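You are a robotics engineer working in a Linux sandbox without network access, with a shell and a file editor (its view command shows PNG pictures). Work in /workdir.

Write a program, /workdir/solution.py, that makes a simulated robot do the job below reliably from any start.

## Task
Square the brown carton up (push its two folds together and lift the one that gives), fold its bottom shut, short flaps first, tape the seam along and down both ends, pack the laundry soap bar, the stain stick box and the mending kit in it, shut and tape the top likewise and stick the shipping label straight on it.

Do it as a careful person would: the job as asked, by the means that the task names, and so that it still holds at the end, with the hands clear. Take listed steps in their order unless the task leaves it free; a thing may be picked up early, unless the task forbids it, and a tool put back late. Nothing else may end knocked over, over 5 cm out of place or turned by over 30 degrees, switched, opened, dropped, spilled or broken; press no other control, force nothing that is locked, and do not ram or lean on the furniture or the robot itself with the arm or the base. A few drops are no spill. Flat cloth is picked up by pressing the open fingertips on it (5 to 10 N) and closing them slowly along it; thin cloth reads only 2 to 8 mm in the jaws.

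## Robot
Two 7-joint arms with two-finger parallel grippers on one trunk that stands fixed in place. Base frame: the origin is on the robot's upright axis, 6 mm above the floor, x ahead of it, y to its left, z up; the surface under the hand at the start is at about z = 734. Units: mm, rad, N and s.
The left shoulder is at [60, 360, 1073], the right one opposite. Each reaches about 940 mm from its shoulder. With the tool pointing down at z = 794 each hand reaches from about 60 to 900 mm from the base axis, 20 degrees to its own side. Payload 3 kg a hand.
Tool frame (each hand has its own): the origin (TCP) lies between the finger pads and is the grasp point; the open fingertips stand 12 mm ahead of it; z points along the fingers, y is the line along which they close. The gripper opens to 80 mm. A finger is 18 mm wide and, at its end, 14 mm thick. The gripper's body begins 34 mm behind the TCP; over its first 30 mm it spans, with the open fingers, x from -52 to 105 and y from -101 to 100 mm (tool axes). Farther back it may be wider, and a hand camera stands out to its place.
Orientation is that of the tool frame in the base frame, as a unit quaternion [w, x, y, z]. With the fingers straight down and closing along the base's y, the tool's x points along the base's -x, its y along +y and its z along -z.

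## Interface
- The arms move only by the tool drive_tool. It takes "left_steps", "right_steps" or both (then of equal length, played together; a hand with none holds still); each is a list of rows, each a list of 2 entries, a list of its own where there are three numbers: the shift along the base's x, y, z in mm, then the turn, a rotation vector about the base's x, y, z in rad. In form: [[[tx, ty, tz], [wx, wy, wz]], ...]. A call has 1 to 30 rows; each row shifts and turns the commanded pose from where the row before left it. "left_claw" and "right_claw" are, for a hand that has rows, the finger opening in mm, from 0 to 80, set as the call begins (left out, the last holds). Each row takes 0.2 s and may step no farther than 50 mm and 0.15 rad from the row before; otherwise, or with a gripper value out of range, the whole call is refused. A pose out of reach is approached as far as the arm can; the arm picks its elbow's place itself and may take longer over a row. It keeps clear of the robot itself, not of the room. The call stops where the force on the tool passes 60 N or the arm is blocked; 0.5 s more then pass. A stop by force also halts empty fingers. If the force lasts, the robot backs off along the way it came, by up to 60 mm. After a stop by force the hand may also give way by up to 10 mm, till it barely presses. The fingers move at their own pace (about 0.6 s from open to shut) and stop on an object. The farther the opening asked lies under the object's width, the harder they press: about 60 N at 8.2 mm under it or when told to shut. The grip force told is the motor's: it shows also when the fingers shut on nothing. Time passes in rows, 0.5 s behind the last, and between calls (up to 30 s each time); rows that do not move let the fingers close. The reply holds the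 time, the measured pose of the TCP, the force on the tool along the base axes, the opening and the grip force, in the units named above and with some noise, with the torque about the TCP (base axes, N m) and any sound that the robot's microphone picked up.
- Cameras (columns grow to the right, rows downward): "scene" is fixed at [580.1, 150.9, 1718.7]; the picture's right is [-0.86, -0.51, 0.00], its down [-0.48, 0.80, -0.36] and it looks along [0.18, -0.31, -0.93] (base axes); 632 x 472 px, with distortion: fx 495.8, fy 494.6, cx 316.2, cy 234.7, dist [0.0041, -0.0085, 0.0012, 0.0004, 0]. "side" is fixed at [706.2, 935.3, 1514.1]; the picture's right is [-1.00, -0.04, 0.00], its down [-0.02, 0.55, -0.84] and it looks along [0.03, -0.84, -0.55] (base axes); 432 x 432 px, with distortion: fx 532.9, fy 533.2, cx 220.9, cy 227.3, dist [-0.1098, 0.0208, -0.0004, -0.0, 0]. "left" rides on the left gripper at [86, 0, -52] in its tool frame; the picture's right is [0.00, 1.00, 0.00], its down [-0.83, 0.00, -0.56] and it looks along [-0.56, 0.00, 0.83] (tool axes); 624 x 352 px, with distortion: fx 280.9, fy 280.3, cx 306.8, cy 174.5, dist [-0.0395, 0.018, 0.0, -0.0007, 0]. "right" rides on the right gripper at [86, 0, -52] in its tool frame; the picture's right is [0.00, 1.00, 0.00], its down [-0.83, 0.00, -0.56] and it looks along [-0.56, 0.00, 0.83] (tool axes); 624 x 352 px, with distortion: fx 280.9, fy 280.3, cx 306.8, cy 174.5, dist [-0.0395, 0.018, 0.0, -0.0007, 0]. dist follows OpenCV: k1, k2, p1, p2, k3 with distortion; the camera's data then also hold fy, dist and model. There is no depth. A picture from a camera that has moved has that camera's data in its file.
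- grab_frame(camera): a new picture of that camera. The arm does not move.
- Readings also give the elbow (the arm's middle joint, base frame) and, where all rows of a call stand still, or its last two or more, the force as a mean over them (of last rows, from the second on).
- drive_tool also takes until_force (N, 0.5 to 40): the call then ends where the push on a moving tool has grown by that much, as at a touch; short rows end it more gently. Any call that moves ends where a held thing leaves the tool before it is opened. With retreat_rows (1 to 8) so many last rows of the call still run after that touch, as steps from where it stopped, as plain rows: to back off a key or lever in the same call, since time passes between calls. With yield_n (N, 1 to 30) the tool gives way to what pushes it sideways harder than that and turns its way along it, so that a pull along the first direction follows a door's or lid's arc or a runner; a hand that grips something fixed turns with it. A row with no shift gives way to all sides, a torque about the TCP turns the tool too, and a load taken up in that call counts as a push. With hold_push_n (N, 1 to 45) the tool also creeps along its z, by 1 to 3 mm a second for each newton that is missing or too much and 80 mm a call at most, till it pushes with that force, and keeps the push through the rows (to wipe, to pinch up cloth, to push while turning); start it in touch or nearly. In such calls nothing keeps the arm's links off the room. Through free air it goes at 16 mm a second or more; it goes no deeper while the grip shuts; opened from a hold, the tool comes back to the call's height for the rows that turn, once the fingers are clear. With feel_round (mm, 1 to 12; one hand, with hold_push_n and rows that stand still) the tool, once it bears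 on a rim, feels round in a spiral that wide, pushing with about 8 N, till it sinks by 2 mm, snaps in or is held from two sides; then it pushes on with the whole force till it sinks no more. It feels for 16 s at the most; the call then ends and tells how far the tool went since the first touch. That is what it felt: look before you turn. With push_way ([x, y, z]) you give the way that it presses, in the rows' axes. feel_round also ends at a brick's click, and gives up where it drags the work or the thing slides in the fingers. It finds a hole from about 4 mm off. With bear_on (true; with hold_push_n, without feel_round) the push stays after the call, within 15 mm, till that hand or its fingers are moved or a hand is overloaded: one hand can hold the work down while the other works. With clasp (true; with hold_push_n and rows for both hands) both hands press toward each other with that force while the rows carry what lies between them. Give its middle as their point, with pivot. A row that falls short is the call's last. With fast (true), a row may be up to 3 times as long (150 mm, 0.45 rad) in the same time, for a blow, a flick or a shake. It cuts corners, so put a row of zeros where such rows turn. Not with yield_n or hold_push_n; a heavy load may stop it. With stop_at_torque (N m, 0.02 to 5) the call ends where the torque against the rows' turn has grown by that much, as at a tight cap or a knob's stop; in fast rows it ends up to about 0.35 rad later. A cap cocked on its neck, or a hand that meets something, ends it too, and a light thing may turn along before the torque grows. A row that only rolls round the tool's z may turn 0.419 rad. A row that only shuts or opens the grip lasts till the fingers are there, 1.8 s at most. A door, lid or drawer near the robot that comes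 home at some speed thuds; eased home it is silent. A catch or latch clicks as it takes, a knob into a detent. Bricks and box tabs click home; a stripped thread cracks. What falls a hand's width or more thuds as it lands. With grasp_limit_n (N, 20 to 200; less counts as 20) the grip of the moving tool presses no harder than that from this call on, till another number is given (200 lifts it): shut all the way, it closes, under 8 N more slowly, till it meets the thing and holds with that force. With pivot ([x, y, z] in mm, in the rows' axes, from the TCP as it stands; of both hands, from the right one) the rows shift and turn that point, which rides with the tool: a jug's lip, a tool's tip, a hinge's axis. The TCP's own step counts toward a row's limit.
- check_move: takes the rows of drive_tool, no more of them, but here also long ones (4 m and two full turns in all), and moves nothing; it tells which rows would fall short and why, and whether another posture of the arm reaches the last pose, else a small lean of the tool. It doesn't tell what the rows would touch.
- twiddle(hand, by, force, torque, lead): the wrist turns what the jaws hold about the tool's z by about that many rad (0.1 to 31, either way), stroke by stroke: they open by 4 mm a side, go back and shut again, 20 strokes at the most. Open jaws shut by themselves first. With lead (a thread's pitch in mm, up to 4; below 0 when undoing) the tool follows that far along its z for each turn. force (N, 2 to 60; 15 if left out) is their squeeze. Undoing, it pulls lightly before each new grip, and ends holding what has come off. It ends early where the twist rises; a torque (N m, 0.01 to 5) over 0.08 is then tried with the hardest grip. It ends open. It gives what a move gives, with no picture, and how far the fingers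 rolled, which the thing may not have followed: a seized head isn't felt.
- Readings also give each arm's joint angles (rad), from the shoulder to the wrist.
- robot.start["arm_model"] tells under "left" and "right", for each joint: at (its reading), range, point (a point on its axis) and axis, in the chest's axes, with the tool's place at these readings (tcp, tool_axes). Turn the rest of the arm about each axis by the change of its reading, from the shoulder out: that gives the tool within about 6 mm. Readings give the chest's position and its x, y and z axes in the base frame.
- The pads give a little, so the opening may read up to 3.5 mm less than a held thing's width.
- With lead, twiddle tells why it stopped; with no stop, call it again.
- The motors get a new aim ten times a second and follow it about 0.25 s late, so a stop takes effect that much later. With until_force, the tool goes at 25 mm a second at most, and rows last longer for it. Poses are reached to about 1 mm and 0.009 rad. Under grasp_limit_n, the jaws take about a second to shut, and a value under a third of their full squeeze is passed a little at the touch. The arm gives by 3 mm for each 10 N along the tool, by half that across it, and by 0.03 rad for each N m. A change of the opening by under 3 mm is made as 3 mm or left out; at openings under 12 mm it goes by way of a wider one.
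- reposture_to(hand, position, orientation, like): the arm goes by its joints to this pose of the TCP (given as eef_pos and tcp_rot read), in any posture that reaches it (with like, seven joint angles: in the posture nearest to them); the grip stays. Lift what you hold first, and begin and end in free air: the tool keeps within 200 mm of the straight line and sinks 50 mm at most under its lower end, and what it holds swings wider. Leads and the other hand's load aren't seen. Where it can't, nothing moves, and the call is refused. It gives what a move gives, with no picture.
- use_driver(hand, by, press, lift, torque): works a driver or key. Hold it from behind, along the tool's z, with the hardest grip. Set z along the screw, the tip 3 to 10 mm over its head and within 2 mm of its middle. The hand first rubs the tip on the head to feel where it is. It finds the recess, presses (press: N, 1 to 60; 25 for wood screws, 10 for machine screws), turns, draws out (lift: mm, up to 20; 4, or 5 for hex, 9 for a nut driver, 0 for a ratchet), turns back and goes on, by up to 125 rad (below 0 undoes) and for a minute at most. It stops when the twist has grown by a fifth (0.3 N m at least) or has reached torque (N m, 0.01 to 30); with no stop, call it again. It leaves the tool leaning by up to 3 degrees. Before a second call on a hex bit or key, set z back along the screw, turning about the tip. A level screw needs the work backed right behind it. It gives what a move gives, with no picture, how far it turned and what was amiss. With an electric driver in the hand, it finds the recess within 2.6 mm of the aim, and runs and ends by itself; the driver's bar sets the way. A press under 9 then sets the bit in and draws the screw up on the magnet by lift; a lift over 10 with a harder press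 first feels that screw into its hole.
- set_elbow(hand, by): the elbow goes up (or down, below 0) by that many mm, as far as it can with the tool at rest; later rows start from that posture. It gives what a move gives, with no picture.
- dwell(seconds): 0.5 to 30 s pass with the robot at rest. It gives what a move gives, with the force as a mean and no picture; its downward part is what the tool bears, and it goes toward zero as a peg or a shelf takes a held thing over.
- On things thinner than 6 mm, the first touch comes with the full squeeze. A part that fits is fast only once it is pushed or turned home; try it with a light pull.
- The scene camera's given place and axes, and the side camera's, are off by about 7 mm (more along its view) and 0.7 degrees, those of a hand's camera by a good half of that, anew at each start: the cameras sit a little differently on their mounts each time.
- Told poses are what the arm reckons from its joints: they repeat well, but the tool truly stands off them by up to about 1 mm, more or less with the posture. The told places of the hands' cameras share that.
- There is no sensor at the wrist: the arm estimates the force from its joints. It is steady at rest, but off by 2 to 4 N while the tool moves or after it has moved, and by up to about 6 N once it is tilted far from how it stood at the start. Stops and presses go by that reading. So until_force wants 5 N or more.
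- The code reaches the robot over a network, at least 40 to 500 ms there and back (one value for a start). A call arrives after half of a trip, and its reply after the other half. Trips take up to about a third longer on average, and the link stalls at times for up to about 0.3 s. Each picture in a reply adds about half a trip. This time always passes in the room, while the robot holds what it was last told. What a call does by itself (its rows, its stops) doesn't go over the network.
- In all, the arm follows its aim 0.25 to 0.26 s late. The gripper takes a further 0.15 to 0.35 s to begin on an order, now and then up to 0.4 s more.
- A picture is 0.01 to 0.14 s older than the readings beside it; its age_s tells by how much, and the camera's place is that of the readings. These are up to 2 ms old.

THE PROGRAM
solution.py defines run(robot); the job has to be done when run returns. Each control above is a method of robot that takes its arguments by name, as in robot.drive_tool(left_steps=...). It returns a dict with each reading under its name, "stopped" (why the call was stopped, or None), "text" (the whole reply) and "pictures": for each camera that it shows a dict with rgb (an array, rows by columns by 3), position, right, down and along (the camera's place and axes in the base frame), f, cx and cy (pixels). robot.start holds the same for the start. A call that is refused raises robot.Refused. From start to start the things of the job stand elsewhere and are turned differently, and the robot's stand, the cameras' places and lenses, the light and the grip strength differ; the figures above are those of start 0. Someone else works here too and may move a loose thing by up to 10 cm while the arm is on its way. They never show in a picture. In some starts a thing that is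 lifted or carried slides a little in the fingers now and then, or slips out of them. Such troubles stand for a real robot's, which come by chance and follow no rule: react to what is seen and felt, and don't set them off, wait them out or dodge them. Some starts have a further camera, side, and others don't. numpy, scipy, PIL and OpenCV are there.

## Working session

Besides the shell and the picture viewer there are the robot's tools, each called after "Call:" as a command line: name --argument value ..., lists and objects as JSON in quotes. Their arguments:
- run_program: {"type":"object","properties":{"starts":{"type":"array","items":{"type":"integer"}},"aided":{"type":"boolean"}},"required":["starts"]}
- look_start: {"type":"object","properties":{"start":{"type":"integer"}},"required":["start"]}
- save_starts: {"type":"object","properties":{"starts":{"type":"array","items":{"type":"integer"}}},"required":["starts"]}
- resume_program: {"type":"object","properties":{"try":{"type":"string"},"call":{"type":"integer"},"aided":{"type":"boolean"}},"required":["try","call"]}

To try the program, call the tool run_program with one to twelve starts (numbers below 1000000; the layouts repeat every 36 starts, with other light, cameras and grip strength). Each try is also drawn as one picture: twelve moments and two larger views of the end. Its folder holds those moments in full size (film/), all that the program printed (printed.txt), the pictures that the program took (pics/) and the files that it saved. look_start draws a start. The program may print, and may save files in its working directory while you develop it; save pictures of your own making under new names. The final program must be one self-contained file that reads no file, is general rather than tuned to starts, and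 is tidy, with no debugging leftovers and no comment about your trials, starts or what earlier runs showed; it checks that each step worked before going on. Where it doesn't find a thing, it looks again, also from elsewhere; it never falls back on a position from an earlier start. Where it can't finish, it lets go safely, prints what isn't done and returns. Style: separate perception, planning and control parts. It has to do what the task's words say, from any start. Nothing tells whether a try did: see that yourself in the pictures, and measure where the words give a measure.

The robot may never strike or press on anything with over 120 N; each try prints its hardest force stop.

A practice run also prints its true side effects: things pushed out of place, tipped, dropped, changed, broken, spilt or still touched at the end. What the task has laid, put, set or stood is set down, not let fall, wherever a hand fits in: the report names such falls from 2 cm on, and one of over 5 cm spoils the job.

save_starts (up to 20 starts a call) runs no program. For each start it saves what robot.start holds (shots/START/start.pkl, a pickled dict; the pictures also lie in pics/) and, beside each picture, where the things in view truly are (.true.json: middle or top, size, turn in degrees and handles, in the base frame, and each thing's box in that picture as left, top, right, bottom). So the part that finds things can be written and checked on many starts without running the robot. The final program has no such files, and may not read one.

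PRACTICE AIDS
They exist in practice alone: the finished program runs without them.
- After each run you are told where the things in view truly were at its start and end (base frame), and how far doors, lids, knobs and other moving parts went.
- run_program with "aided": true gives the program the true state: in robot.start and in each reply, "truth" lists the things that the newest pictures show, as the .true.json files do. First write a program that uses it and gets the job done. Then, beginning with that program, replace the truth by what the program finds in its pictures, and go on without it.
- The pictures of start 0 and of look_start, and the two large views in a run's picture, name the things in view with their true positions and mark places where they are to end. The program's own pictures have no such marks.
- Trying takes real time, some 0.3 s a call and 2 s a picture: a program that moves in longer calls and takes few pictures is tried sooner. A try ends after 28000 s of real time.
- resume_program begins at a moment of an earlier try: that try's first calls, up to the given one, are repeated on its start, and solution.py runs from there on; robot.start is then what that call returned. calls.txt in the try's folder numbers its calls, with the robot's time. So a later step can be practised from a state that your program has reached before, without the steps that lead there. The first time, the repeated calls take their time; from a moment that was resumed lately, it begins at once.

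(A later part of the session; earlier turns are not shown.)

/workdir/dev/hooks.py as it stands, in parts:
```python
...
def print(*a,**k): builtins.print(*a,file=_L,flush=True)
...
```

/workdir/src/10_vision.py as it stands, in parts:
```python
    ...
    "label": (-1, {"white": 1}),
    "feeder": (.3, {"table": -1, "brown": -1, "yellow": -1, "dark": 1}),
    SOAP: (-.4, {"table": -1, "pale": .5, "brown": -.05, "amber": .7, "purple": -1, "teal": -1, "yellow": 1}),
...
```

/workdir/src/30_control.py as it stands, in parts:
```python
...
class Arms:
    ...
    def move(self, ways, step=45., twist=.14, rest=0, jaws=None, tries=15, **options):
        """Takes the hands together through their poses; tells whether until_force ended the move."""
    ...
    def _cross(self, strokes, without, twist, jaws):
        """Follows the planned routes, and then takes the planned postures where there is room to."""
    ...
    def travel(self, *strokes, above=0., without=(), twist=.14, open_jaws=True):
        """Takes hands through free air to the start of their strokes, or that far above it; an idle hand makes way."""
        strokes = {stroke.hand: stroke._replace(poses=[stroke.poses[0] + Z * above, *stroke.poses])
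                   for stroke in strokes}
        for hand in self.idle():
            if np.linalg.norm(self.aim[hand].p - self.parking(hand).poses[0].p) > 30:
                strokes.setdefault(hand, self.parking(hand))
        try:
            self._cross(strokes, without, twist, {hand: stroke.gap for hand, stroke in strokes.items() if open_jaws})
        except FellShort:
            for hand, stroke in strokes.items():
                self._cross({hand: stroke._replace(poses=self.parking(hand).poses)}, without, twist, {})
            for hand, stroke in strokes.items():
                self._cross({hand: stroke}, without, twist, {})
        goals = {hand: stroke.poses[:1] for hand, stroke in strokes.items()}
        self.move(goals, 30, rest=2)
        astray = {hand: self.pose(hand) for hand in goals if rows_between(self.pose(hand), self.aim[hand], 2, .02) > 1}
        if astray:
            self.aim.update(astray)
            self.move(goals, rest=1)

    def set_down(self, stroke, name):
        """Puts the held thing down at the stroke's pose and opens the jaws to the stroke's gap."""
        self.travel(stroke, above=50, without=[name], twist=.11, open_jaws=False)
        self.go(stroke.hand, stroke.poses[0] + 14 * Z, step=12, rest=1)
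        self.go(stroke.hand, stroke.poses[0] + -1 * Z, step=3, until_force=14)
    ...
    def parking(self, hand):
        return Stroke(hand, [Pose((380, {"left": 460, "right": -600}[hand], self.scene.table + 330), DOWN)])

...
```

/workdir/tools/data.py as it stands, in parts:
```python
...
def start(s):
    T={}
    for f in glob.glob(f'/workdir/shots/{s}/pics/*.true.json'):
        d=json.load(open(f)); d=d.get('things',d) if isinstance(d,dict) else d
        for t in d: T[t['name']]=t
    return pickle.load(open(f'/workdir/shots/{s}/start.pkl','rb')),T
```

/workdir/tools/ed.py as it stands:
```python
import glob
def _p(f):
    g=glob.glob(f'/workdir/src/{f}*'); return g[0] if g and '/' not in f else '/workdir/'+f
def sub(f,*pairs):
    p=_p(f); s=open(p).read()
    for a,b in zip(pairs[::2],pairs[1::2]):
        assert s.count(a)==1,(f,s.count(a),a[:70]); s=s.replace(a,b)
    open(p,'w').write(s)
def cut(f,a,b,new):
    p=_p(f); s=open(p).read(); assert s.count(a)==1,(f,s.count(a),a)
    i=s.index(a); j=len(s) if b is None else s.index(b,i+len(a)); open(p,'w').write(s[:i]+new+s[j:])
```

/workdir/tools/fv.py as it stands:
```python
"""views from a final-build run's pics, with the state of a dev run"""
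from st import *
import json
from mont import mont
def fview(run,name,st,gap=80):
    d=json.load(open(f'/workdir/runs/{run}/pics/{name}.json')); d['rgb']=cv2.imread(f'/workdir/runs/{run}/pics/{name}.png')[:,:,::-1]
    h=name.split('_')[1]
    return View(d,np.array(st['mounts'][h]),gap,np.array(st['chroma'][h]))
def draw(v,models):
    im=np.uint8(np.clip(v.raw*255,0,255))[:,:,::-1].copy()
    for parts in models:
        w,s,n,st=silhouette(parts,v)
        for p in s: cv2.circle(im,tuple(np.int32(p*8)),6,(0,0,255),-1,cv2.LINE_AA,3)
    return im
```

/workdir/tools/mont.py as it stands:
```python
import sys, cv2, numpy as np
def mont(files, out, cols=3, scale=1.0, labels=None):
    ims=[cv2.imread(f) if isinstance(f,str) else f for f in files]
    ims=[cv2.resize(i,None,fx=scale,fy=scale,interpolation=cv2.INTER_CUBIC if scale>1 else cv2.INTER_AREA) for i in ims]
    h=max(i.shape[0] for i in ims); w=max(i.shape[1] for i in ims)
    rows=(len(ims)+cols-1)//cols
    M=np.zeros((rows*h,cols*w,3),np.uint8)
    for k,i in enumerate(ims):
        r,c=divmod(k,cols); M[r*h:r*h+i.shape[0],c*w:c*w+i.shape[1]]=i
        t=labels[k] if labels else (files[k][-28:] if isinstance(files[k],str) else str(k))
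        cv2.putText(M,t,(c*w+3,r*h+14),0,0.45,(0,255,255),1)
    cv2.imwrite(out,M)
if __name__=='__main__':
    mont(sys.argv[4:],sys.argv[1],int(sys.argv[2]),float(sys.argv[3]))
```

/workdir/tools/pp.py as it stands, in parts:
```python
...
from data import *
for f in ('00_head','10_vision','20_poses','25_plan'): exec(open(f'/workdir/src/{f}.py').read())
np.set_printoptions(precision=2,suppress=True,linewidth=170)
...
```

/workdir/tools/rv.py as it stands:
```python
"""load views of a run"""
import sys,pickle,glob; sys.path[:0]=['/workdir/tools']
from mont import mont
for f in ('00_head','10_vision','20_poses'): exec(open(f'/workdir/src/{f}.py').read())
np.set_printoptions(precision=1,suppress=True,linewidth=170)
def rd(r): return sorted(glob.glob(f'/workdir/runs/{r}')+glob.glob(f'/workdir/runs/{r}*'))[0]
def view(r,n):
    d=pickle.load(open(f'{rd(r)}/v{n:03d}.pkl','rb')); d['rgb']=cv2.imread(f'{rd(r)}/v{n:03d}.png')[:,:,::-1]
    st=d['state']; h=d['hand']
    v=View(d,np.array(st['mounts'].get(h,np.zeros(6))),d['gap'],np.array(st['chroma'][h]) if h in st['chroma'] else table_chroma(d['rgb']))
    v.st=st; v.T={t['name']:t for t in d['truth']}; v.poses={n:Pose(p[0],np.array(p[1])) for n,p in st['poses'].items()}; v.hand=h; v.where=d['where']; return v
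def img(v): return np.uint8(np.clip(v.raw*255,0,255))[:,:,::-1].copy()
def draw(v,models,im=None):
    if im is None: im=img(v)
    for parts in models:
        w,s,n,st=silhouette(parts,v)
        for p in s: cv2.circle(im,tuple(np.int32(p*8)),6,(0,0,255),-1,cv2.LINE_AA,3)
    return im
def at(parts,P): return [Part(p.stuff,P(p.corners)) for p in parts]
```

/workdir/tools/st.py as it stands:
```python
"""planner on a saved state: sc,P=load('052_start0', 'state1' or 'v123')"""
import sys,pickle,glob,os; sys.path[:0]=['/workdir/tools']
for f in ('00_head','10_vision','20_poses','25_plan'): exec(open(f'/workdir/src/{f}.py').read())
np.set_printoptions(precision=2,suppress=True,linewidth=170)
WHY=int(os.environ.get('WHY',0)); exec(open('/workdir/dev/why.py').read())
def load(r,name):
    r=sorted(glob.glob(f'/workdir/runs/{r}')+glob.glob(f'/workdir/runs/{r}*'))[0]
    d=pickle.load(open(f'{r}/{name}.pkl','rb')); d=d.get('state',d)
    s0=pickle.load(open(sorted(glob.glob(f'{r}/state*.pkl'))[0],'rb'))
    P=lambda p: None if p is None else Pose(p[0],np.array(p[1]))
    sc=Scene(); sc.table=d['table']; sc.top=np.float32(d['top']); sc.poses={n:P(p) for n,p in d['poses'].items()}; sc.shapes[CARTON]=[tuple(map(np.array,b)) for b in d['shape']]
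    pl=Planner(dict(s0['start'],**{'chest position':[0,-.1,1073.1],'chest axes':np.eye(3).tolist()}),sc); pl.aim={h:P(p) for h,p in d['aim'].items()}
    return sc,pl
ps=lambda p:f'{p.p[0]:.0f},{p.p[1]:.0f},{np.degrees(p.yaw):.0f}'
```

```bash
cd /workdir && grep -n "def take_label" -A45 src/40_job.py; sed -n 300,400p src/30_control.py; grep -n "SEARCH" src/*.py | head
```

```text
563:    def take_label(self):
564-        """Peels the label off and brings it over the carton; gives the hand's swing and the label's slip in it."""
565-        arms = self.arms
566-        for _ in range(4):
567-            self.eyes.seek(LABEL)
568-            swing, (stroke,) = needed(self.planner.labelling(), "take the label")
569-            peel = [self.scene.poses[LABEL] @ pose for pose in peeling(swing)]
570-            arms.travel(stroke)
571-            arms.go("left", *peel[1:3], step=8)
572-            arms.jaws("left", 0, limit=25)
573-            with arms.carrying():
574-                arms.go("left", *peel[3:], step=5)
575-                if slip := self.bring_label(swing):
576-                    return swing, slip
577-        raise Failure("the label could not be taken")
578-
579-    def bring_label(self, swing):
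580-        """Takes the left hand over the carton; gives the label's slip in it, or None if it holds none."""
581-        with contextlib.suppress(Failure):
582-            self.eyes.measure_standing(SHUT_HEIGHT, hands=["right"])
583-        arms, spot = self.arms, self.planner.label_spot()
584-        arms.travel(Stroke("left", [spot @ pose for pose in laying(swing)], 0, LABEL_BALLS), twist=.1, open_jaws=False)
585-        for azimuths in ((110, 90, 70), (70, 50)):
586-            views = self.eyes.look(spot.p + 50 * Z, {"right": azimuths}, 60, 280)
587-            if slip := held_label(arms.pose("left") @ label_root(swing), views):
588-                return slip
589-        return None
590-
591-    def lay_label(self, way):
592-        """Lays the label, and holds the carton while the finger is drawn off the label's glue, slowly and level.
593-
594-        The jaws then shut again, so that a label which has stayed on the finger is held and can be laid anew.
595-        """
596-        arms = self.arms
597-        arms.go("left", *way, step=4, rest=2)
598-        holding = self.planner.steadying_beside(arms.obstacles(["right"], [CARTON]))
599-        if holding:
600-            with contextlib.suppress(FellShort):
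601-                arms.travel(*holding.strokes)
602-                arms.shift(["right"], -48 * Z, step=6, rest=2)
603-        arms.jaws("left", 14)
604-        arms.shift(["left"], self.carton.R @ vec(-45, 0, 8), step=1.6, rest=5)
605-        arms.jaws("left", 0, limit=25)
606-        arms.shift(HANDS, 50 * Z, step=15)
607-
608-    def smooth_label(self, label):
        self._take_stock(views, 12)
        scene.table = self._touch_table(views)
        self._take_stock(views, .3)
        for name in (GUN, LABEL, *GOODS):
            if name not in scene.poses:
                self.seek(name)

    def _take_stock(self, views, height_doubt):
        scene, mounts = self.scene, list(self.mounts.values())
        scene.poses[CARTON] = calibrate(views, mounts, scene.poses[CARTON], scene.table, height_doubt)
        scene.table = scene.poses[CARTON].p[2]
        scene.top = find_table_top(views, scene.table)
        if scene.top is None:
            raise Failure("the table was not found")
        for name in (BOARD, GUN, LABEL, *GOODS):
            found = (find_board(views, scene.table) if name == BOARD
                     else find(name, views, scene.table, scene.in_the_open))
            if found:
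                scene.poses[name] = found

    def _touch_table(self, views):
        plan = self.planner.table_touch(lambda points: ground_map(views, "table", points).min() > .6)
        if plan is None:
            raise Failure("no bare spot of the table is in reach")
        hand = plan.strokes[0].hand
        self.arms.travel(plan.strokes[0], above=35)
        self.arms.shift([hand], -22 * Z, step=6, rest=1)
        if not self.arms.shift([hand], -35 * Z, step=2.5, until_force=6):
            raise Failure("the table was not felt")
        height = self.arms.pose(hand).p[2] - FINGERTIP
        self.arms.shift([hand], 60 * Z, step=20)
        return height

    def _new_doubt(self, pose, view):
        """Notes that a thing did not show at its pose; tells whether a closer look has yet to settle that."""
        new = not any(rows_between(old, pose, 4, .05) < 1 and rows_between(eye, view.camera, 20, .2) < 1
                      for old, eye in self.doubts)
        self.doubts.append((pose, view.camera))
        return new

    def update(self, views, *names):
        """Takes the things' places from the views; tells whether any has moved or had to be sought."""
        changed = False
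        for name in names:
            known = self.scene.poses[name]
            if not in_sight(name, known, views):
                continue
            found = track(name, known, views) or find(name, views, self.scene.table, self.scene.in_the_open)
            if found:
                self._place(name, found)
                changed |= rows_between(self.scene.poses[name], known, 7, .12) > 1
            elif self._new_doubt(known, views[0]):
                self.seek(name)
                changed = True
        return changed

    def _place(self, name, pose):
        """Notes a thing's pose; a good, which looks alike from both ends, is taken to point as it did."""
        reverse = name in GOODS and (pose.R @ self.scene.poses.get(name, pose).R.T)[0, 0] < 0
        self.scene.poses[name] = Pose(pose.p, turn(Z * np.pi * reverse) @ pose.R)

    def lies_between_fingers(self, hand, name, pose):
        view = self.snap(hand)
        seen, fill = close_up(name, pose, view, lifted=False)
        return (fill > .3 and rows_between(seen, pose, 8, .1) < 1) or not self._new_doubt(pose, view)

    def hangs_well(self, hand, name, pose):
        seen, fill = close_up(name, pose, self.snap(hand), lifted=True)
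        return fill < .5 or rows_between(seen, pose, 22, .5) < 1

    def seek(self, name):
        """Looks for a thing from place after place."""
        scene, hand = self.scene, "right" if name in (GUN, CARTON) else "left"
        middle = scene.poses[name].p if name in scene.poses else scene.poses[CARTON].p + Y * SIDE[hand] * 300
        level = scene.table + (60 if name == GUN else 10)
        if self.arms.gap(hand) <= 3:
            self.arms.jaws(hand, 20)
        for shift, azimuth, pitch, distance in SEARCH:
            views = self.look(vec(*middle[:2] + shift, level), {hand: (azimuth, azimuth / 2, 0)}, pitch, distance)
            found = (self._inspect(name, hand, views, level) if name in FALLEN
                     else find(name, views, scene.table, scene.in_the_open))
            if found:
                return self._place(name, found)
        raise Missing(f"the {name} was not found")

    def _inspect(self, name, hand, views, level):
        """Looks from two more sides where a thing that may have fallen, or its colour, shows; its pose, or None."""
        def pose_seen():
            for view in views if name == GUN else []:
                view.overlook_card(scene.poses[CARTON](block(*zip(*scene.shapes[CARTON][0]))))
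            return find_fallen(name, views, scene.table, possible)

        scene = self.scene
        possible = scene.over_table if name == GUN else scene.in_the_open
        spots = sightings(views, *CLUES[name][0], level, possible)
        if not spots:
            return None
        if found := pose_seen():
            spots[0] = views[0].on_level(views[0].project(found(20 * Z)), level)
        for side in (1, -1):
            views += self.look(spots[0], {hand: side * vec(60, 40, 80, 20)}, 56, 350)
src/20_poses.py:240:SEARCH = [((0, 0), 0, 70, 330), ((0, 0), -50, 60, 380), ((0, 0), 50, 60, 380), ((-150, 0), 0, 85, 420),
src/30_control.py:377:        for shift, azimuth, pitch, distance in SEARCH:
```

```bash
cd /workdir && grep -n "def route" -A75 src/25_plan.py; ls runs | tail -5; cat /tmp/t2.py
```

```text
276:    def route(self, stroke, start, joints, obstacles):
277-        """A way up, across and down to the stroke's first pose, and the posture wanted before going down.
278-
279-        The way across is lifted to clear the things, and bent toward the shoulder to stay within reach.
280-        """
281-        arm, goal = self.arms[stroke.hand], stroke.poses[0]
282-        wanted = arm.follow(*stacked([stroke.poses]))[0][0, 0]
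283-        parts = np.r_[0, 0, np.linspace(0, 1, 13), 1, 1]
284-        seeds = joints + np.outer(parts, wanted - joints)
285-        rotations = arm.forward(seeds)[1]
286-        rotations[:3], rotations[-3:] = start.R, goal.R
287-        lifts, bends = np.array(list(itertools.product(range(0, 401, 25), (0, 60, 140))), float).T
288-        line = start.p + np.outer(parts, goal.p - start.p)
289-        inward = np.outer(np.sqrt(4 * parts * (1 - parts)), unit((arm.points[1] - line.mean(0)) * (1, 1, 0)))
290-        places = line + bends[:, None, None] * inward
291-        places[:, 2:-2, 2] = np.maximum(places[:, 2:-2, 2], min(start.p[2], goal.p[2]) + lifts[:, None])
292-        places[:, [1, -2]] = (places[:, [0, -1]] + places[:, [2, -3]]) / 2
293-        postures, slack = arm.solve(places.reshape(-1, 3), np.tile(rotations, (len(lifts), 1, 1)),
294-                                    np.tile(seeds, (len(lifts), 1)), 20)
295-        room = self._body_room(stroke, postures, obstacles).reshape(len(lifts), -1)
296-        postures, slack = postures.reshape(len(lifts), -1, 7), slack.reshape(len(lifts), -1)
297-        sweep = np.linalg.norm((goal.p - start.p)[:2]) + 100 * np.linalg.norm(rotvec(goal.R @ start.R.T))
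298-        needed = np.minimum(30, np.minimum(room[0, 0] + .3 * sweep * parts, room[0, -1] + .3 * sweep * (1 - parts)))
299-        cost = (lifts + bends) / 400 + np.maximum(needed - room, 0).max(1) / 15 + np.maximum(-room, 0).max(1)
300-        best = np.argmin(cost + 3 * (slack < 0).sum(1) + .3 * (slack < .1).sum(1))
301-        return [Pose(p, R) for p, R in zip(places[best, 2:-2], rotations[2:-2])], postures[best, -3]
302-
303-    def can_swing(self, stroke, joints, wanted, obstacles):
304-        """Whether the arm can go by its joints from one posture to the other without touching anything."""
305-        room = self._body_room(stroke, np.linspace(joints, wanted, 15), obstacles)
306-        return room.min() > min(25, room[0] - 3, room[-1] - 3)
307-
308-    def viewpoint(self, hand, target, azimuths, pitch, distance, obstacles):
309-        """A stroke to where the hand's camera sees the target, or None; earlier azimuths are preferred."""
310-        plan = self.choose(itertools.product(range(len(azimuths)), (0, 12, -12, 24), (1, 1.2, 1.45)),
311-                           lambda o: [Stroke(hand, [viewing(target, azimuths[o[0]], pitch + o[1], distance * o[2])])],
312-                           obstacles, lambda o: o[0] / 4 + abs(o[1]) / 30 + 2 * o[2], room=50)
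313-        return plan and plan.strokes[0]
314-
315-    def table_touch(self, is_bare):
316-        """Where a hand can feel the table's height."""
317-        spots = [pose for pose in self._places([0], (200, 400), 40)
318-                 if self.scene.overhang(pose, (70, 70)) < 0 and is_bare(pose(block((-25, 0, 25), (-25, 0, 25), [0])))]
319-        return self.choose(itertools.product(HANDS, spots), lambda o: [Stroke(o[0], [pressing(o[1].p, 0)], 14)],
320-                           self.scene.obstacles(), lambda o: self._distance(o[0], o[1].p) / 500, least=12)
321-
322-    def dragging_carton(self, shift):
323-        """The press on the flat carton by which it is drawn along the table."""
324-        carton, points = self.scene.poses[CARTON], [vec(0, -60, 14) + part * shift for part in (0, 1)]
325-        plan = self.choose(itertools.product(HANDS, range(-120, 61, 30)),
326-                           lambda o: [Stroke(o[0], [carton @ pressing(point, o[1]) for point in points], 50)],
327-                           self.scene.obstacles(CARTON), lambda o: abs(o[1]) / 200)
328-        return plan and Plan((carton @ Pose(shift), 14), plan.strokes)
329-
330-    def pushing_carton(self, carton, shift, without=()):
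331-        """The push on an edge by which the flat carton slides along one of its axes."""
332-        def strokes_of(option):
333-            push, gap = pushing(self.SHEET, np.degrees(np.arctan2(shift[1], shift[0])), *option[1:])
334-            return [Stroke(option[0], [carton @ self.SHEET_MIDDLE @ (push + by)
335-                                       for by in (0 * X, shift + PUSH_PLAY * unit(shift))], gap)]
336-
337-        plan = self.choose(itertools.product(HANDS, (0, 180), (-15, 0, 15, 30, 50)), strokes_of,
338-                           self.scene.obstacles(CARTON, *without), lambda o: abs(o[2]) / 30, room=10, least=3)
339-        return plan and Plan((carton @ Pose(shift), 0), plan.strokes)
340-
341-    def _squaring_strokes(self, carton, x, slide):
342-        stages = [raising(x, 2, slide, 16)] + [raising(x, angle, slide) for angle in (15, 33, 50, 65, 80)]
343-        tube = carton @ Pose(-Y * slide)
344-        return [Stroke("left", [carton @ stage["left"] for stage in stages] + [tube @ backing(x, 100)], 36),
345-                Stroke("right", [carton @ stage["right"] for stage in stages] + [tube @ racking(x, 135)])]
346-
347-    def squaring(self, shifts, without=()):
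348-        """How the flat carton is shifted first, where the hands push its folds, and how far it slides as it opens."""
349-        carton, sheet, middle = self.scene.poses[CARTON], self.SHEET, self.SHEET_MIDDLE
350-
351-        def strokes_of(option):
115_start2058
115_start2059
115_start2060
115_start2061
115_start2062
from fs import *
sc,P,V=fstate('115_start2061'); print(sc.table,{n:ps(p) for n,p in sc.poses.items()},V.ch)
ims=[]
for n in V.names[-6:]:
    v=V(n); print(n,[ (p.round(),sc.in_the_open(p)) for p in v.blobs('white',sc.table+75)])
    f=find(LABEL,[v],sc.table,sc.in_the_open); print('   ',f and ps(f))
    r=fit(lambda x:placed(PARTS[LABEL],x,sc.table),(837,18,rad(-5)),vec(15,15,.2),[v]); print('   ',r,filled(placed(PARTS[LABEL],r.values,sc.table),[v]))
    im=draw(v,[placed(PARTS[LABEL],r.values,sc.table)]); im[v.colours['white']]=(255,0,0); im[v.colours['dark']]=(0,0,0); im[v.colours['table']]//=2; ims.append(im)
cv2.imwrite('/tmp/n.png',np.hstack(ims[:2]))
```

```bash
cd /workdir && ./py - <<'E'
from ed import *
sub('10_vision','''"yellow": -1, "dark": 1}),''','''"yellow": -1, "white": .3, "dark": 1}),''')
E
./py /tmp/t2.py 2>&1 | cut -c1-200; tail -8 runs/115_start2061/calls.txt; cat > solution.py <<'E'
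def run(robot):
    print(robot.start["text"])
E
```

```text
743.0025060462261 {'carton': '780,-244,-8', 'instruction board': '1028,-296,2', 'tape gun': '767,-698,25', 'shipping label': '839,18,-5', 'stain stick box': '632,50,-7', 'laundry soap bar': '644,-46,1
668_left [(array([827.,  20., 818.]), np.True_), (array([903., 346., 818.]), np.True_), (array([1019.,  -83.,  818.]), np.True_)]
    835,19,-5
    Fit(values=array([835.32,  19.38,  -0.09]), support=0.7320261437908496, count=112) 0.5825448473232847
671_left [(array([1022., -119.,  818.]), np.True_), (array([833.,  23., 818.]), np.True_), (array([1022., -160.,  818.]), np.True_)]
    837,19,-6
    Fit(values=array([836.74,  19.29,  -0.1 ]), support=0.8074074074074075, count=109) 0.6927945735031263
674_left [(array([830.,  19., 818.]), np.True_), (array([919., 389., 818.]), np.True_), (array([1008., -400.,  818.]), np.True_)]
    836,19,-5
    Fit(values=array([835.7 ,  18.96,  -0.09]), support=0.75, count=99) 0.5595487677982348
677_left [(array([834.,  19., 818.]), np.True_), (array([511., 347., 818.]), np.True_), (array([865., 457., 818.]), False)]
    837,19,-5
    Fit(values=array([836.49,  19.25,  -0.09]), support=0.7547169811320755, count=80) 0.5424791921331393
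680_left [(array([1015., -243.,  818.]), np.True_), (array([826.,  19., 818.]), np.True_), (array([643., 417., 818.]), np.True_)]
    836,19,-6
    Fit(values=array([835.62,  18.74,  -0.1 ]), support=0.5632183908045977, count=49) 0.6699341606288123
684_left [(array([827.,  22., 818.]), np.True_), (array([1099., -138.,  818.]), np.False_), (array([1053.,  357.,  818.]), np.True_)]
    836,19,-5
    Fit(values=array([836.08,  19.49,  -0.09]), support=0.75625, count=121) 0.7308536847576054
625 1619.3 s drive_tool
626 1620.7 s drive_tool
627 1621.0 s grab_frame
628 1628.0 s drive_tool
629 1629.0 s drive_tool
630 1635.3 s drive_tool
631 1640.9 s reposture_to
632 1642.3 s drive_tool
```

Call:
resume_program --try "115_start2061" --call 627

```text
start 2061: the program ran to its end; ended at 1621 s after 0 calls; force stops 0; side effects: none; picture: runs/116_start2061/film.png
truly, at the start (base frame, mm): brown carton middle [779.0, -243.0, 745.0], turned -98.0 degrees; laundry soap bar middle [642.0, -47.0, 760.0], turned 124.0 degrees; brown carton inside top [735.0, -237.0, 831.0], turned -98.0 degrees; stain stick box middle [631.0, 48.0, 761.0], turned -7.0 degrees; mending kit middle [745.0, -23.0, 757.0], turned -82.0 degrees; shipping label middle [837.0, 18.0, 818.0], turned -95.0 degrees; brown carton back bottom flap middle [662.0, -398.0, 755.0], turned to 0.0 degrees (shut 90.0, open 0.0); brown carton right bottom flap middle [660.0, -433.0, 748.0], turned to -0.0 degrees (shut 90.0, open 0.0); brown carton back wall middle [754.0, -411.0, 755.0], turned to 178.0 degrees (shut 90.0, open 0.0); brown carton front bottom flap middle [686.0, -230.0, 745.0], turned to 0.0 degrees (shut 90.0, open 0.0); brown carton right wall middle [749.0, -446.0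, 748.0], turned to 2.0 degrees (shut 90.0, open 0.0); brown carton left bottom flap middle [695.0, -196.0, 752.0], turned to 0.0 degrees (shut 90.0, open 0.0); label feeder middle [863.0, 16.0, 780.0], turned -95.0 degrees; brown carton left wall middle [784.0, -208.0, 752.0], turned to 2.0 degrees (shut 90.0, open 0.0); brown carton back top flap middle [847.0, -425.0, 755.0], turned to 0.0 degrees (shut 90.0, open 0.0); brown carton right top flap middle [838.0, -459.0, 748.0], turned to -0.0 degrees (shut 90.0, open 0.0)
truly, at the end (base frame, mm): brown carton middle [735.0, -50.0, 795.0], turned -14.0 degrees; laundry soap bar middle [692.0, -142.0, 766.0], turned -102.0 degrees; brown carton inside top [713.0, -134.0, 751.0], turned -14.0 degrees; stain stick box middle [733.0, -170.0, 767.0], turned -103.0 degrees; mending kit middle [701.0, -170.0, 798.0], turned 78.0 degrees; shipping label middle [837.0, 18.0, 818.0], turned -95.0 degrees; label feeder middle [863.0, 16.0, 780.0], turned -95.0 degrees; brown carton front top flap middle [724.0, -92.0, 846.0], turned to 90.3 degrees (shut 90.0, open 0.0); brown carton right top flap middle [792.0, -156.0, 842.0], turned to 90.2 degrees (shut 90.0, open 0.0); brown carton left top flap middle [640.0, -114.0, 839.0], turned to 94.3 degrees (shut 90.0, open 0.0); brown carton back top flap middle [709.0, -178.0, 846.0], turned to 90.2 degrees (shut 90.0, open 0.0); brown carton right wall middle [835.0, -165.0, 795.0], turned to 87.8 degrees (shut 90.0, open 0.0); brown carton front bottom flap middle [724.0, -92.0, 745.0], turned to 90.0 degrees (shut 90.0, open 0.0); brown carton left wall middle [598.0, -105.0, 795.0], turned to 87.8 degrees (shut 90.0, open 0.0); brown carton right bottom flap middle [792.0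, -156.0, 748.0], turned to 89.7 degrees (shut 90.0, open 0.0); brown carton left bottom flap middle [640.0, -114.0, 748.0], turned to 89.7 degrees (shut 90.0, open 0.0)
truly, parts that move: brown carton back bottom flap turns from 90 (shut) to 0 (open) degrees: 0 at the start, -0.5 to 90.3 on the way, 90 at the end; brown carton right bottom flap turns from 90 (shut) to 0 (open) degrees: -0 at the start, -0 to 151.3 on the way, 89.7 at the end; brown carton back wall turns from 90 (shut) to 0 (open) degrees: 178 at the start, 45 to 178 on the way, 92.2 at the end; brown carton front bottom flap turns from 90 (shut) to 0 (open) degrees: 0 at the start, 0 to 90.3 on the way, 90 at the end; brown carton right wall turns from 90 (shut) to 0 (open) degrees: 2 at the start, 2 to 135 on the way, 87.8 at the end; brown carton left bottom flap turns from 90 (shut) to 0 (open) degrees: 0 at the start, 0 to 152.9 on the way, 89.7 at the end; brown carton left wall turns from 90 (shut) to 0 (open) degrees: 2 at the start, 2 to 135 on the way, 87.8 at the end; brown carton back top flap turns from 90 (shut) to 0 (open) degrees: 0 at the start, -1.4 to 90.4 on the way, 90.2 at the end
taken
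```

Call:
resume_program --try "115_start2061" --call 628

```text
start 2061: the program ran to its end; ended at 1628 s after 0 calls; force stops 0; side effects: none; picture: runs/117_start2061/film.png
truly, at the start (base frame, mm): brown carton middle [779.0, -243.0, 745.0], turned -98.0 degrees; laundry soap bar middle [642.0, -47.0, 760.0], turned 124.0 degrees; brown carton inside top [735.0, -237.0, 831.0], turned -98.0 degrees; stain stick box middle [631.0, 48.0, 761.0], turned -7.0 degrees; mending kit middle [745.0, -23.0, 757.0], turned -82.0 degrees; shipping label middle [837.0, 18.0, 818.0], turned -95.0 degrees; brown carton back bottom flap middle [662.0, -398.0, 755.0], turned to 0.0 degrees (shut 90.0, open 0.0); brown carton right bottom flap middle [660.0, -433.0, 748.0], turned to -0.0 degrees (shut 90.0, open 0.0); brown carton back wall middle [754.0, -411.0, 755.0], turned to 178.0 degrees (shut 90.0, open 0.0); brown carton front bottom flap middle [686.0, -230.0, 745.0], turned to 0.0 degrees (shut 90.0, open 0.0); brown carton right wall middle [749.0, -446.0, 748.0], turned to 2.0 degrees (shut 90.0, open 0.0); brown carton left bottom flap middle [695.0, -196.0, 752.0], turned to 0.0 degrees (shut 90.0, open 0.0); label feeder middle [863.0, 16.0, 780.0], turned -95.0 degrees; brown carton left wall middle [784.0, -208.0, 752.0], turned to 2.0 degrees (shut 90.0, open 0.0); brown carton back top flap middle [847.0, -425.0, 755.0], turned to 0.0 degrees (shut 90.0, open 0.0); brown carton right top flap middle [838.0, -459.0, 748.0], turned to -0.0 degrees (shut 90.0, open 0.0)
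truly, at the end (base frame, mm): brown carton middle [735.0, -50.0, 795.0], turned -14.0 degrees; shipping label middle [837.0, 18.0, 818.0], turned -95.0 degrees; brown carton front top flap middle [724.0, -92.0, 846.0], turned to 90.3 degrees (shut 90.0, open 0.0); label feeder middle [863.0, 16.0, 780.0], turned -95.0 degrees; brown carton left top flap middle [640.0, -114.0, 839.0], turned to 94.3 degrees (shut 90.0, open 0.0); brown carton right top flap middle [792.0, -156.0, 842.0], turned to 90.2 degrees (shut 90.0, open 0.0); brown carton left wall middle [598.0, -105.0, 795.0], turned to 87.8 degrees (shut 90.0, open 0.0); brown carton back top flap middle [709.0, -178.0, 846.0], turned to 90.2 degrees (shut 90.0, open 0.0); brown carton right wall middle [835.0, -165.0, 795.0], turned to 87.8 degrees (shut 90.0, open 0.0); brown carton back bottom flap middle [709.0, -178.0, 745.0], turned to 90.0 degrees (shut 90.0, open 0.0); brown carton back wall middle [698.0, -220.0, 795.0], turned to 92.2 degrees (shut 90.0, open 0.0)
truly, parts that move: brown carton back bottom flap turns from 90 (shut) to 0 (open) degrees: 0 at the start, 0 to 90 on the way, 90 at the end; brown carton right bottom flap turns from 90 (shut) to 0 (open) degrees: -0 at the start, -0 to -0 on the way, -0 at the end; brown carton back wall turns from 90 (shut) to 0 (open) degrees: 178 at the start, 92.2 to 178 on the way, 92.2 at the end; brown carton front bottom flap turns from 90 (shut) to 0 (open) degrees: 0 at the start, 0 to 0 on the way, 0 at the end; brown carton right wall turns from 90 (shut) to 0 (open) degrees: 2 at the start, 2 to 87.8 on the way, 87.8 at the end; brown carton left bottom flap turns from 90 (shut) to 0 (open) degrees: 0 at the start, 0 to 0 on the way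, 0 at the end; brown carton left wall turns from 90 (shut) to 0 (open) degrees: 2 at the start, 2 to 87.8 on the way, 87.8 at the end; brown carton back top flap turns from 90 (shut) to 0 (open) degrees: 0 at the start, 0 to 90.2 on the way, 90.2 at the end
time: 1628.0
left_eef_pos: [741.2, 29.8, 859.3]
left_tcp_rot: [0.417, 0.667, 0.552, 0.277]
left_force: [0.3, 0.8, -0.3]
left_moment: [-0.01, -0.17, 0.19]
left_finger_gap: 23.6
left_grasp_force: 0.1
left_joint angles: [0.949, 1.018, -0.602, 1.813, -0.016, -0.572, -0.869]
left_elbow: [274.9, 140.0, 1180.9]
right_eef_pos: [379.8, -599.0, 1073.9]
right_tcp_rot: [0.003, -0.003, 1.0, 0.0]
right_force: [0.3, 0.3, 1.4]
right_moment: [-0.13, -0.17, 0.06]
right_finger_gap: 79.9
right_grasp_force: 0.1
right_joint angles: [-0.476, -0.466, -0.155, 2.532, -0.075, 1.066, -0.585]
right_elbow: [-7.8, -339.8, 1392.2]
left joints allow a turn about the tool's z of: [2.618, -3.142]
chest position: [0.2, 0.2, 1072.9]
chest axes: [[1.0, 0.0, -0.0002], [0.0, 1.0, -0.0001], [0.0002, 0.0001, 1.0]]
```

Call:
resume_program --try "115_start2061" --call 629

```text
start 2061: the program ran to its end; ended at 1629 s after 0 calls; force stops 0; side effects: none; picture: runs/118_start2061/film.png
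truly, at the start (base frame, mm): brown carton middle [779.0, -243.0, 745.0], turned -98.0 degrees; laundry soap bar middle [642.0, -47.0, 760.0], turned 124.0 degrees; brown carton inside top [735.0, -237.0, 831.0], turned -98.0 degrees; stain stick box middle [631.0, 48.0, 761.0], turned -7.0 degrees; mending kit middle [745.0, -23.0, 757.0], turned -82.0 degrees; shipping label middle [837.0, 18.0, 818.0], turned -95.0 degrees; brown carton back bottom flap middle [662.0, -398.0, 755.0], turned to 0.0 degrees (shut 90.0, open 0.0); brown carton right bottom flap middle [660.0, -433.0, 748.0], turned to -0.0 degrees (shut 90.0, open 0.0); brown carton back wall middle [754.0, -411.0, 755.0], turned to 178.0 degrees (shut 90.0, open 0.0); brown carton front bottom flap middle [686.0, -230.0, 745.0], turned to 0.0 degrees (shut 90.0, open 0.0); brown carton right wall middle [749.0, -446.0, 748.0], turned to 2.0 degrees (shut 90.0, open 0.0); brown carton left bottom flap middle [695.0, -196.0, 752.0], turned to 0.0 degrees (shut 90.0, open 0.0); label feeder middle [863.0, 16.0, 780.0], turned -95.0 degrees; brown carton left wall middle [784.0, -208.0, 752.0], turned to 2.0 degrees (shut 90.0, open 0.0); brown carton back top flap middle [847.0, -425.0, 755.0], turned to 0.0 degrees (shut 90.0, open 0.0); brown carton right top flap middle [838.0, -459.0, 748.0], turned to -0.0 degrees (shut 90.0, open 0.0)
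truly, at the end (base frame, mm): brown carton middle [735.0, -50.0, 795.0], turned -14.0 degrees; shipping label middle [837.0, 18.0, 818.0], turned -95.0 degrees; brown carton front top flap middle [724.0, -92.0, 846.0], turned to 90.3 degrees (shut 90.0, open 0.0); label feeder middle [863.0, 16.0, 780.0], turned -95.0 degrees; brown carton left top flap middle [640.0, -114.0, 839.0], turned to 94.3 degrees (shut 90.0, open 0.0); brown carton right top flap middle [792.0, -156.0, 842.0], turned to 90.2 degrees (shut 90.0, open 0.0); brown carton left wall middle [598.0, -105.0, 795.0], turned to 87.8 degrees (shut 90.0, open 0.0); brown carton back top flap middle [709.0, -178.0, 846.0], turned to 90.2 degrees (shut 90.0, open 0.0); brown carton right wall middle [835.0, -165.0, 795.0], turned to 87.8 degrees (shut 90.0, open 0.0); brown carton back bottom flap middle [709.0, -178.0, 745.0], turned to 90.0 degrees (shut 90.0, open 0.0); brown carton back wall middle [698.0, -220.0, 795.0], turned to 92.2 degrees (shut 90.0, open 0.0)
truly, parts that move: brown carton back bottom flap turns from 90 (shut) to 0 (open) degrees: 0 at the start, 0 to 90 on the way, 90 at the end; brown carton right bottom flap turns from 90 (shut) to 0 (open) degrees: -0 at the start, -0 to -0 on the way, -0 at the end; brown carton back wall turns from 90 (shut) to 0 (open) degrees: 178 at the start, 92.2 to 178 on the way, 92.2 at the end; brown carton front bottom flap turns from 90 (shut) to 0 (open) degrees: 0 at the start, 0 to 0 on the way, 0 at the end; brown carton right wall turns from 90 (shut) to 0 (open) degrees: 2 at the start, 2 to 87.8 on the way, 87.8 at the end; brown carton left bottom flap turns from 90 (shut) to 0 (open) degrees: 0 at the start, 0 to 0 on the way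, 0 at the end; brown carton left wall turns from 90 (shut) to 0 (open) degrees: 2 at the start, 2 to 87.8 on the way, 87.8 at the end; brown carton back top flap turns from 90 (shut) to 0 (open) degrees: 0 at the start, 0 to 90.2 on the way, 90.2 at the end
time: 1629.0
left_eef_pos: [741.5, 30.2, 857.9]
left_tcp_rot: [0.418, 0.666, 0.552, 0.278]
left_force: [1.9, 0.6, 1.6]
left_moment: [0.12, 0.16, 0.18]
left_finger_gap: 23.6
left_grasp_force: 0.1
left_joint angles: [0.972, 1.037, -0.639, 1.81, -0.04, -0.574, -0.815]
left_elbow: [272.9, 135.0, 1176.9]
left hand out of reach, approached as far as the arm can: row 1 (row 1: joint 6 at its end (1 is at the shoulder); short by 24.0 mm and 0.0 rad)
right_eef_pos: [379.6, -599.1, 1073.8]
right_tcp_rot: [0.003, -0.003, 1.0, 0.0]
right_force: [0.2, -0.9, 1.6]
right_moment: [0.02, -0.19, 0.05]
right_finger_gap: 79.9
right_grasp_force: 0.1
right_joint angles: [-0.476, -0.466, -0.155, 2.532, -0.075, 1.066, -0.585]
right_elbow: [-7.8, -339.8, 1392.2]
left joints allow a turn about the tool's z of: [2.793, -3.316]
chest position: [0.0, 0.1, 1072.9]
chest axes: [[1.0, 0.0, 0.0], [0.0, 1.0, 0.0], [0.0, 0.0, 1.0]]
```

```bash
cd /workdir && grep -n "def labelling" -A28 src/25_plan.py; grep -n "def peeling" -B3 -A16 src/20_poses.py; grep -n "    def choose" -A40 src/25_plan.py
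```

```text
757:    def labelling(self):
758-        """How far the left hand is swung aside as it peels and lays the label."""
759-        return self.choose(range(-45, 46, 5),
760-                           lambda swing: [self._peeling(swing, *(self.label_spot() @ pose for pose in laying(swing)))],
761-                           self.scene.obstacles(CARTON, LABEL),
762-                           lambda swing: abs(swing) / 60 + self._peeling_cost(self.scene.poses[CARTON], swing))
763-
764-    def steadying_beside(self, obstacles):
765-        """Where the right hand holds the shut carton down while the left one is over it."""
766-        top = self.scene.poses[CARTON] + Z * SHUT_HEIGHT
767-
768-        def strokes_of(option):
769-            x, lean = option
770-            return [Stroke("right", [top @ (steadying("right", up, lean) + x * X) for up in (40, 0)])]
771-
772-        return self.choose(itertools.product(range(20, 101, 40), (30, 45, 60)), strokes_of, obstacles, room=60)
773-
774-    def smoothing(self, label):
775-        """Which hand presses the laid label down, piece by piece."""
776-        def strokes_of(option):
777-            hand, lean = option
778-            slant = sin(lean) * unit(-label.local(self.arms[hand].points[1]) * (1, 1, 0))
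779-            return [Stroke(hand, [label @ pressing(X * x, 0, slant) for x in (38, 0, -25, -45)], 24)]
780-
781-        return self.choose(itertools.product(HANDS, (0, 15)), strokes_of, self.scene.obstacles(CARTON),
782-                           lambda o: o[1] / 15)
155-    return tip(vec(x, 0, z), vec(cos(slope), 0, -sin(slope)) * cos(swing) + Y * sin(swing), Y)
156-
157-
158:def peeling(swing):
159-    way = [(-85, 10), (-56, 4), (-37, 8.5), (-37, 18), (-42, 48), (-57, 98)]
160-    return [pinching_label(x - 6 * abs(sin(swing)), FEEDER_HEIGHT + z, 30, swing) for x, z in way]
161-
162-
163-def label_root(swing):
164-    """Where the label's pinched end joins its body, in the tool's frame."""
165-    return pinching_label(-17, 0, 0, swing).inverse()
166-
167-
168-def laying(swing):
169-    """The label's far edge touches down first; the hand then swings about that edge."""
170-    way = [(48, 35, 25), (48, 35, -3), (35, 40, 0), (25, 47, 0), (15, 55, 0), (7, 60, 0), (1, 62, 0)]
171-    return [pinching_label(LABEL_LONG / 2 - 80 * cos(rise) - 17 * cos(slope), 80 * sin(rise) + 17 * sin(slope) + up,
172-                           slope, swing) for rise, slope, up in way]
173-
174-
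239:    def choose(self, options, strokes_of, obstacles, cost_of=lambda option: 0, room=20, least=0):
240-        """The option that costs least, counting tight clearance and tight reach, as a plan; or None."""
241-        options = list(options)
242-        costs = np.array([cost_of(option) for option in options], float)
243-        plans = {k: strokes_of(options[k]) for k in np.flatnonzero(np.isfinite(costs))}
244-
245-        def charge(batch, cost_of_strokes):
246-            for number in range(len(plans[batch[0]])):
247-                batch = [k for k in batch if np.isfinite(costs[k])]
248-                if batch:
249-                    costs[batch] += cost_of_strokes([plans[k][number] for k in batch])
250-
251-        def hand_cost(strokes):
252-            ways = stacked([stroke.poses for stroke in strokes])
253-            return shortfall(self._hand_room(strokes[0], *ways, obstacles).min(1) - least, room)
254-
255-        if plans:
256-            charge(list(plans), hand_cost)
257-        order, done, best = np.argsort(costs), 0, np.inf
258-        while done < len(order) and costs[order[done]] < best - .3:
259-            charge(order[done:done + 150], lambda strokes: self._arm_cost(strokes, obstacles))
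260-            done += 150
261-            best = costs[order[:done]].min()
262-        if not np.isfinite(best):
263-            return None
264-        winner = order[np.argmin(costs[order[:done]])]
265-        return Plan(options[winner], plans[winner])
266-
267-    def _body_room(self, stroke, postures, obstacles):
268-        """The clearance of the hand, its load and the arm in each of the postures."""
269-        arm = self.arms[stroke.hand]
270-        places, rotations, _, _ = arm.forward(postures)
271-        low = np.r_[[(0, 0, 0, FINGERTIP)], stroke.load]
272-        heights = places[:, 2:] + rotations[:, 2] @ low[:, :3].T - low[:, 3] - self.scene.table
273-        return np.min([self._hand_room(stroke, places, rotations, obstacles), heights.min(1),
274-                       self._room(arm.wrist_balls(postures), 56, obstacles)], 0)
275-
276-    def route(self, stroke, start, joints, obstacles):
277-        """A way up, across and down to the stroke's first pose, and the posture wanted before going down.
278-
279-        The way across is lifted to clear the things, and bent toward the shoulder to stay within reach.
```

```bash
cd /workdir && ./py - <<'E'
from ed import *
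sub('30_control','''        try:
            self._cross(strokes, without, twist, {hand: stroke.gap for hand, stroke in strokes.items() if open_jaws})
        except FellShort:
            for hand, stroke in strokes.items():
                self._cross({hand: stroke._replace(poses=self.parking(hand).poses)}, without, twist, {})
            for hand, stroke in strokes.items():
                self._cross({hand: stroke}, without, twist, {})
        goals = {hand: stroke.poses[:1] for hand, stroke in strokes.items()}
        self.move(goals, 30, rest=2)
''','''        goals = {hand: stroke.poses[:1] for hand, stroke in strokes.items()}
        try:
            self._cross(strokes, without, twist, {hand: stroke.gap for hand, stroke in strokes.items() if open_jaws})
            self.move(goals, 30, rest=2)
        except FellShort:
            for hand, stroke in strokes.items():
                self._cross({hand: stroke._replace(poses=self.parking(hand).poses)}, without, twist, {})
            for hand, stroke in strokes.items():
                self._cross({hand: stroke}, without, twist, {})
            self.move(goals, 30, rest=2)
''')
E
cat tools/sv.py; cat tools/fs.py; cat build
```

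```text
"""sv.py [globs] -> survey perception redone offline vs truth"""
from rv import *
for f in ('25_plan','30_control'): exec(open(f'/workdir/src/{f}.py').read())
import sys,multiprocessing as mp
cv2.setNumThreads(1)
def one(r):
    ns=[int(f[-7:-4]) for f in sorted(glob.glob(f'/workdir/runs/{r}/v*.png'))][:6]
    e=Eyes.__new__(Eyes); e.scene=sc=Scene(); e.mounts={h:np.zeros(6) for h in HANDS}; ch={h:[] for h in HANDS}; V=[]; T={}
    for n in ns:
        d=pickle.load(open(f'{rd(r)}/v{n:03d}.pkl','rb')); d['rgb']=cv2.imread(f'{rd(r)}/v{n:03d}.png')[:,:,::-1]; h=d['hand']
        c=table_chroma(d['rgb']); ch[h]+=[] if c is None else [c]; T.update({t['name']:t for t in d['truth']})
        V.append(View(d,e.mounts[h],d['gap'],np.mean(ch[h] or [TABLE_CHROMA],0)))
    sc.table=T[SOAP]['centre'][2]-17
    c=[p for p in (find_flat_carton([v],740) for v in V[:2]) if p]
    if not c: return r+' no carton in first views'
    sc.poses[CARTON]=c[-1]; e._take_stock(V,1)
    def err(n,t,off=0,per=np.pi):
        P=sc.poses.get(n); t=T.get(t)
        if P is None: return n[:4]+' NONE'
        if t is None: return f'{n[:4]} ({P.p[0]:.0f},{P.p[1]:.0f},{np.degrees(P.yaw):.0f})'
        return f"{n[:4]} {P.p[0]-t['centre'][0]:.0f},{P.p[1]-t['centre'][1]:.0f},{np.degrees(wrap(P.yaw-rad(t['yaw']+off),per)):.0f}"
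    return ' '.join([r,err(CARTON,'brown carton',90),*[err(n,n) for n in GOODS],err(GUN,'blue tape gun'),err(LABEL,LABEL,90),err(BOARD,''),f"edge {600+sc.overhang(Pose((600,-100,0)),(0,0)):.0f} {sorted(np.int32(cv2.minAreaRect(sc.top)[1]).tolist())} {sc.top[:,1].min():.0f}".replace(", ","x")])
R={}
for g in sys.argv[1:]:
    for r in sorted(glob.glob(f'/workdir/runs/{g}*')):
        fs=sorted(glob.glob(r+'/v*.png'))
        if len(fs)>5 and int(fs[0][-7:-4])<6: R[r.split('start')[1]]=r.split('/')[-1]
with mp.Pool(4) as p: print(*p.map(one,list(R.values())),sep='\n')
"""survey state of a final-build run from its pics: sc,P,V=fstate(run); V('668_left',gap)"""
from st import *
import json
from mont import mont
from fv import draw
def fstate(run,table=None):
    names=sorted(os.path.basename(f)[:-4] for f in glob.glob(f'/workdir/runs/{run}/pics/*.png'))
    names=sorted([n for n in names if not n.startswith('000')],key=lambda n:int(n.split('_')[0]))
    def raw(n):
        d=json.load(open(f'/workdir/runs/{run}/pics/{n}.json')); d['rgb']=cv2.imread(f'/workdir/runs/{run}/pics/{n}.png')[:,:,::-1]; return d
    mounts={h:np.zeros(6) for h in HANDS}; ch={h:[] for h in HANDS}
    def V(n,gap=80):
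        d=raw(n); h=n.split('_')[1]; c=table_chroma(d['rgb'])
        if c is not None and len(ch[h])<len(SURVEY): ch[h].append(c)
        return View(d,mounts[h],gap,np.mean(ch[h] or [TABLE_CHROMA],0))
    views=[V(n) for n in names[:2*len(SURVEY)]]
    sc,P=load('113_start2042','state1'); sc.poses={}
    c=next(p for v in views if (p:=find_flat_carton([v],740.)))
    c=calibrate(views,list(mounts.values()),c,740.,12)
    if table: c=calibrate(views,list(mounts.values()),c,table,.3)
    sc.table=c.p[2]; sc.poses[CARTON]=c; sc.top=find_table_top(views,sc.table); sc.shapes[CARTON]=Scene().shapes[CARTON]
    for name in (BOARD, GUN, LABEL, *GOODS):
        f=find_board(views, sc.table) if name == BOARD else find(name, views, sc.table, sc.in_the_open)
        if f: sc.poses[name]=f
    V.names=names; V.views=views; V.ch=ch
    return sc,P,V
#!/usr/bin/env python3
"""build [final] [last=N] [from=RUNPREFIX:STEP] [extra=file]"""
import sys,glob,pickle
a=dict(x.split('=') if '=' in x else (x,1) for x in sys.argv[1:])
s=''.join(open(f).read() for f in sorted(glob.glob('/workdir/src/*.py')))
if 'final' not in a:
    R=None
    if 'from' in a:
        r,k=a['from'].split(':'); d=glob.glob(f'/workdir/runs/{r}')+glob.glob(f'/workdir/runs/{r}*'); R=pickle.load(open(f'{d[0]}/state{k}.pkl','rb')); print('resume',d[0].split('/')[-1],'call',R['call'])
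    s+=f"\n\narray=np.array\nRESUME={R!r}\nLAST={a.get('last',99)}\nWHY=0\nTRACE={open('/workdir/dev/trace.txt').read().split()!r}\n"
    s+=f"WATCH={a.get('watch')!r}\n"
    if 'extra' in a: s+=open(a['extra']).read()
    s+=open('/workdir/dev/hooks.py').read()
compile(s,'solution.py','exec'); open('/workdir/solution.py','w').write(s)
```

```bash
cd /workdir; diff -r bak/src_115 src; (time ./py tools/sv.py 10 09) 2>&1 | awk '{print $1, $12,$13,$14,$15,$16}' | column -c 200 | head -40
```

```text
diff -r bak/src_115/10_vision.py src/10_vision.py
17c17
<     "feeder": (.3, {"table": -1, "brown": -1, "yellow": -1, "dark": 1}),
---
>     "feeder": (.3, {"table": -1, "brown": -1, "yellow": -1, "white": .3, "dark": 1}),
diff -r bak/src_115/30_control.py src/30_control.py
230a231
>         goals = {hand: stroke.poses[:1] for hand, stroke in strokes.items()}
232a234
>             self.move(goals, 30, rest=2)
238,239c240
<         goals = {hand: stroke.poses[:1] for hand, stroke in strokes.items()}
<         self.move(goals, 30, rest=2)
---
>             self.move(goals, 30, rest=2)bash: column: command not found
```

```bash
cd /workdir && (time ./py tools/sv.py 10 09) > /tmp/sv.txt 2>&1; grep -o "start[0-9]*\|ship [^ ]*" /tmp/sv.txt | paste -sd' ' | fold -w 200; tail -4 /tmp/sv.txt
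```

```text
start37 ship 1,-2,-0 start43 ship -1,1,0 start52 ship -2,-0,-0 start62 ship 11,-1,-0 start63 ship -0,2,-0 start64 ship 1,-3,0 start65 ship -1,-1,-1 start66 ship 10,3,-1 start67 ship -1,2,0 start68 shi
p -0,-1,1 start69 ship -2,2,1 start70 ship -1,-1,0 start103 ship -1,1,0 start72 ship 6,3,1 start73 ship -1,2,0 start75 ship 8,4,-0 start76 ship -0,1,-0 start77 ship 3,2,0 start78 ship 9,-1,0 start79 s
hip -1,1,1 start91 ship -1,2,0 start93 ship -1,-1,1 start95 ship 7,1,-0 start98 ship 2,-5,-1 start115 ship -1,2,-0 start129 ship -3,1,1 start139 ship -4,1,0 start80 ship -4,1,0 start81 ship -1,2,0 sta
rt82 ship -1,-2,0 start83 ship -0,-0,-0 start84 ship 1,-1,0 start85 ship -1,-1,0 start86 ship -1,1,0 start2016 ship 9,-3,1 start2017 ship -1,-0,0 start2018 ship -1,-0,0 start2019 ship 6,4,-1 start2020
 ship -1,-0,-0 start2021 ship 0,-2,-0 start2022 ship 9,-1,-0 start2023 ship -3,3,0 start2024 ship -6,1,1 start2025 ship 1,-0,0 start2026 ship 0,-1,-0 start2027 ship 2,-2,-0 start2028 ship -0,1,0 start
2029 ship -0,-2,1 start2030 ship 2,-1,0 start2031 ship 8,2,-0 start2032 ship 3,0,-0 start2033 ship 7,3,-0 start2034 ship -0,-1,0 start2035 ship 1,1,-0 start2036 ship -1,1,-0 start2037 ship -4,2,1 star
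t2038 ship -2,-0,1 start26 ship 11,-3,-0 start39 ship 7,2,-1 start51 ship 10,-3,-0 start53 ship -1,0,1 start54 ship 2,1,0 start55 ship 1,-6,-1 start57 ship -6,0,1 start59 ship 9,1,-0 start61 ship 1,-2
,-1

real	1m42.769s
user	3m9.630s
sys	0m2.531s
```

```bash
cd /workdir && echo 'del EVIDENCE["feeder"]["white"]
' > /tmp/old.py && ./build extra=/tmp/old.py
```

```text
(no output)
```

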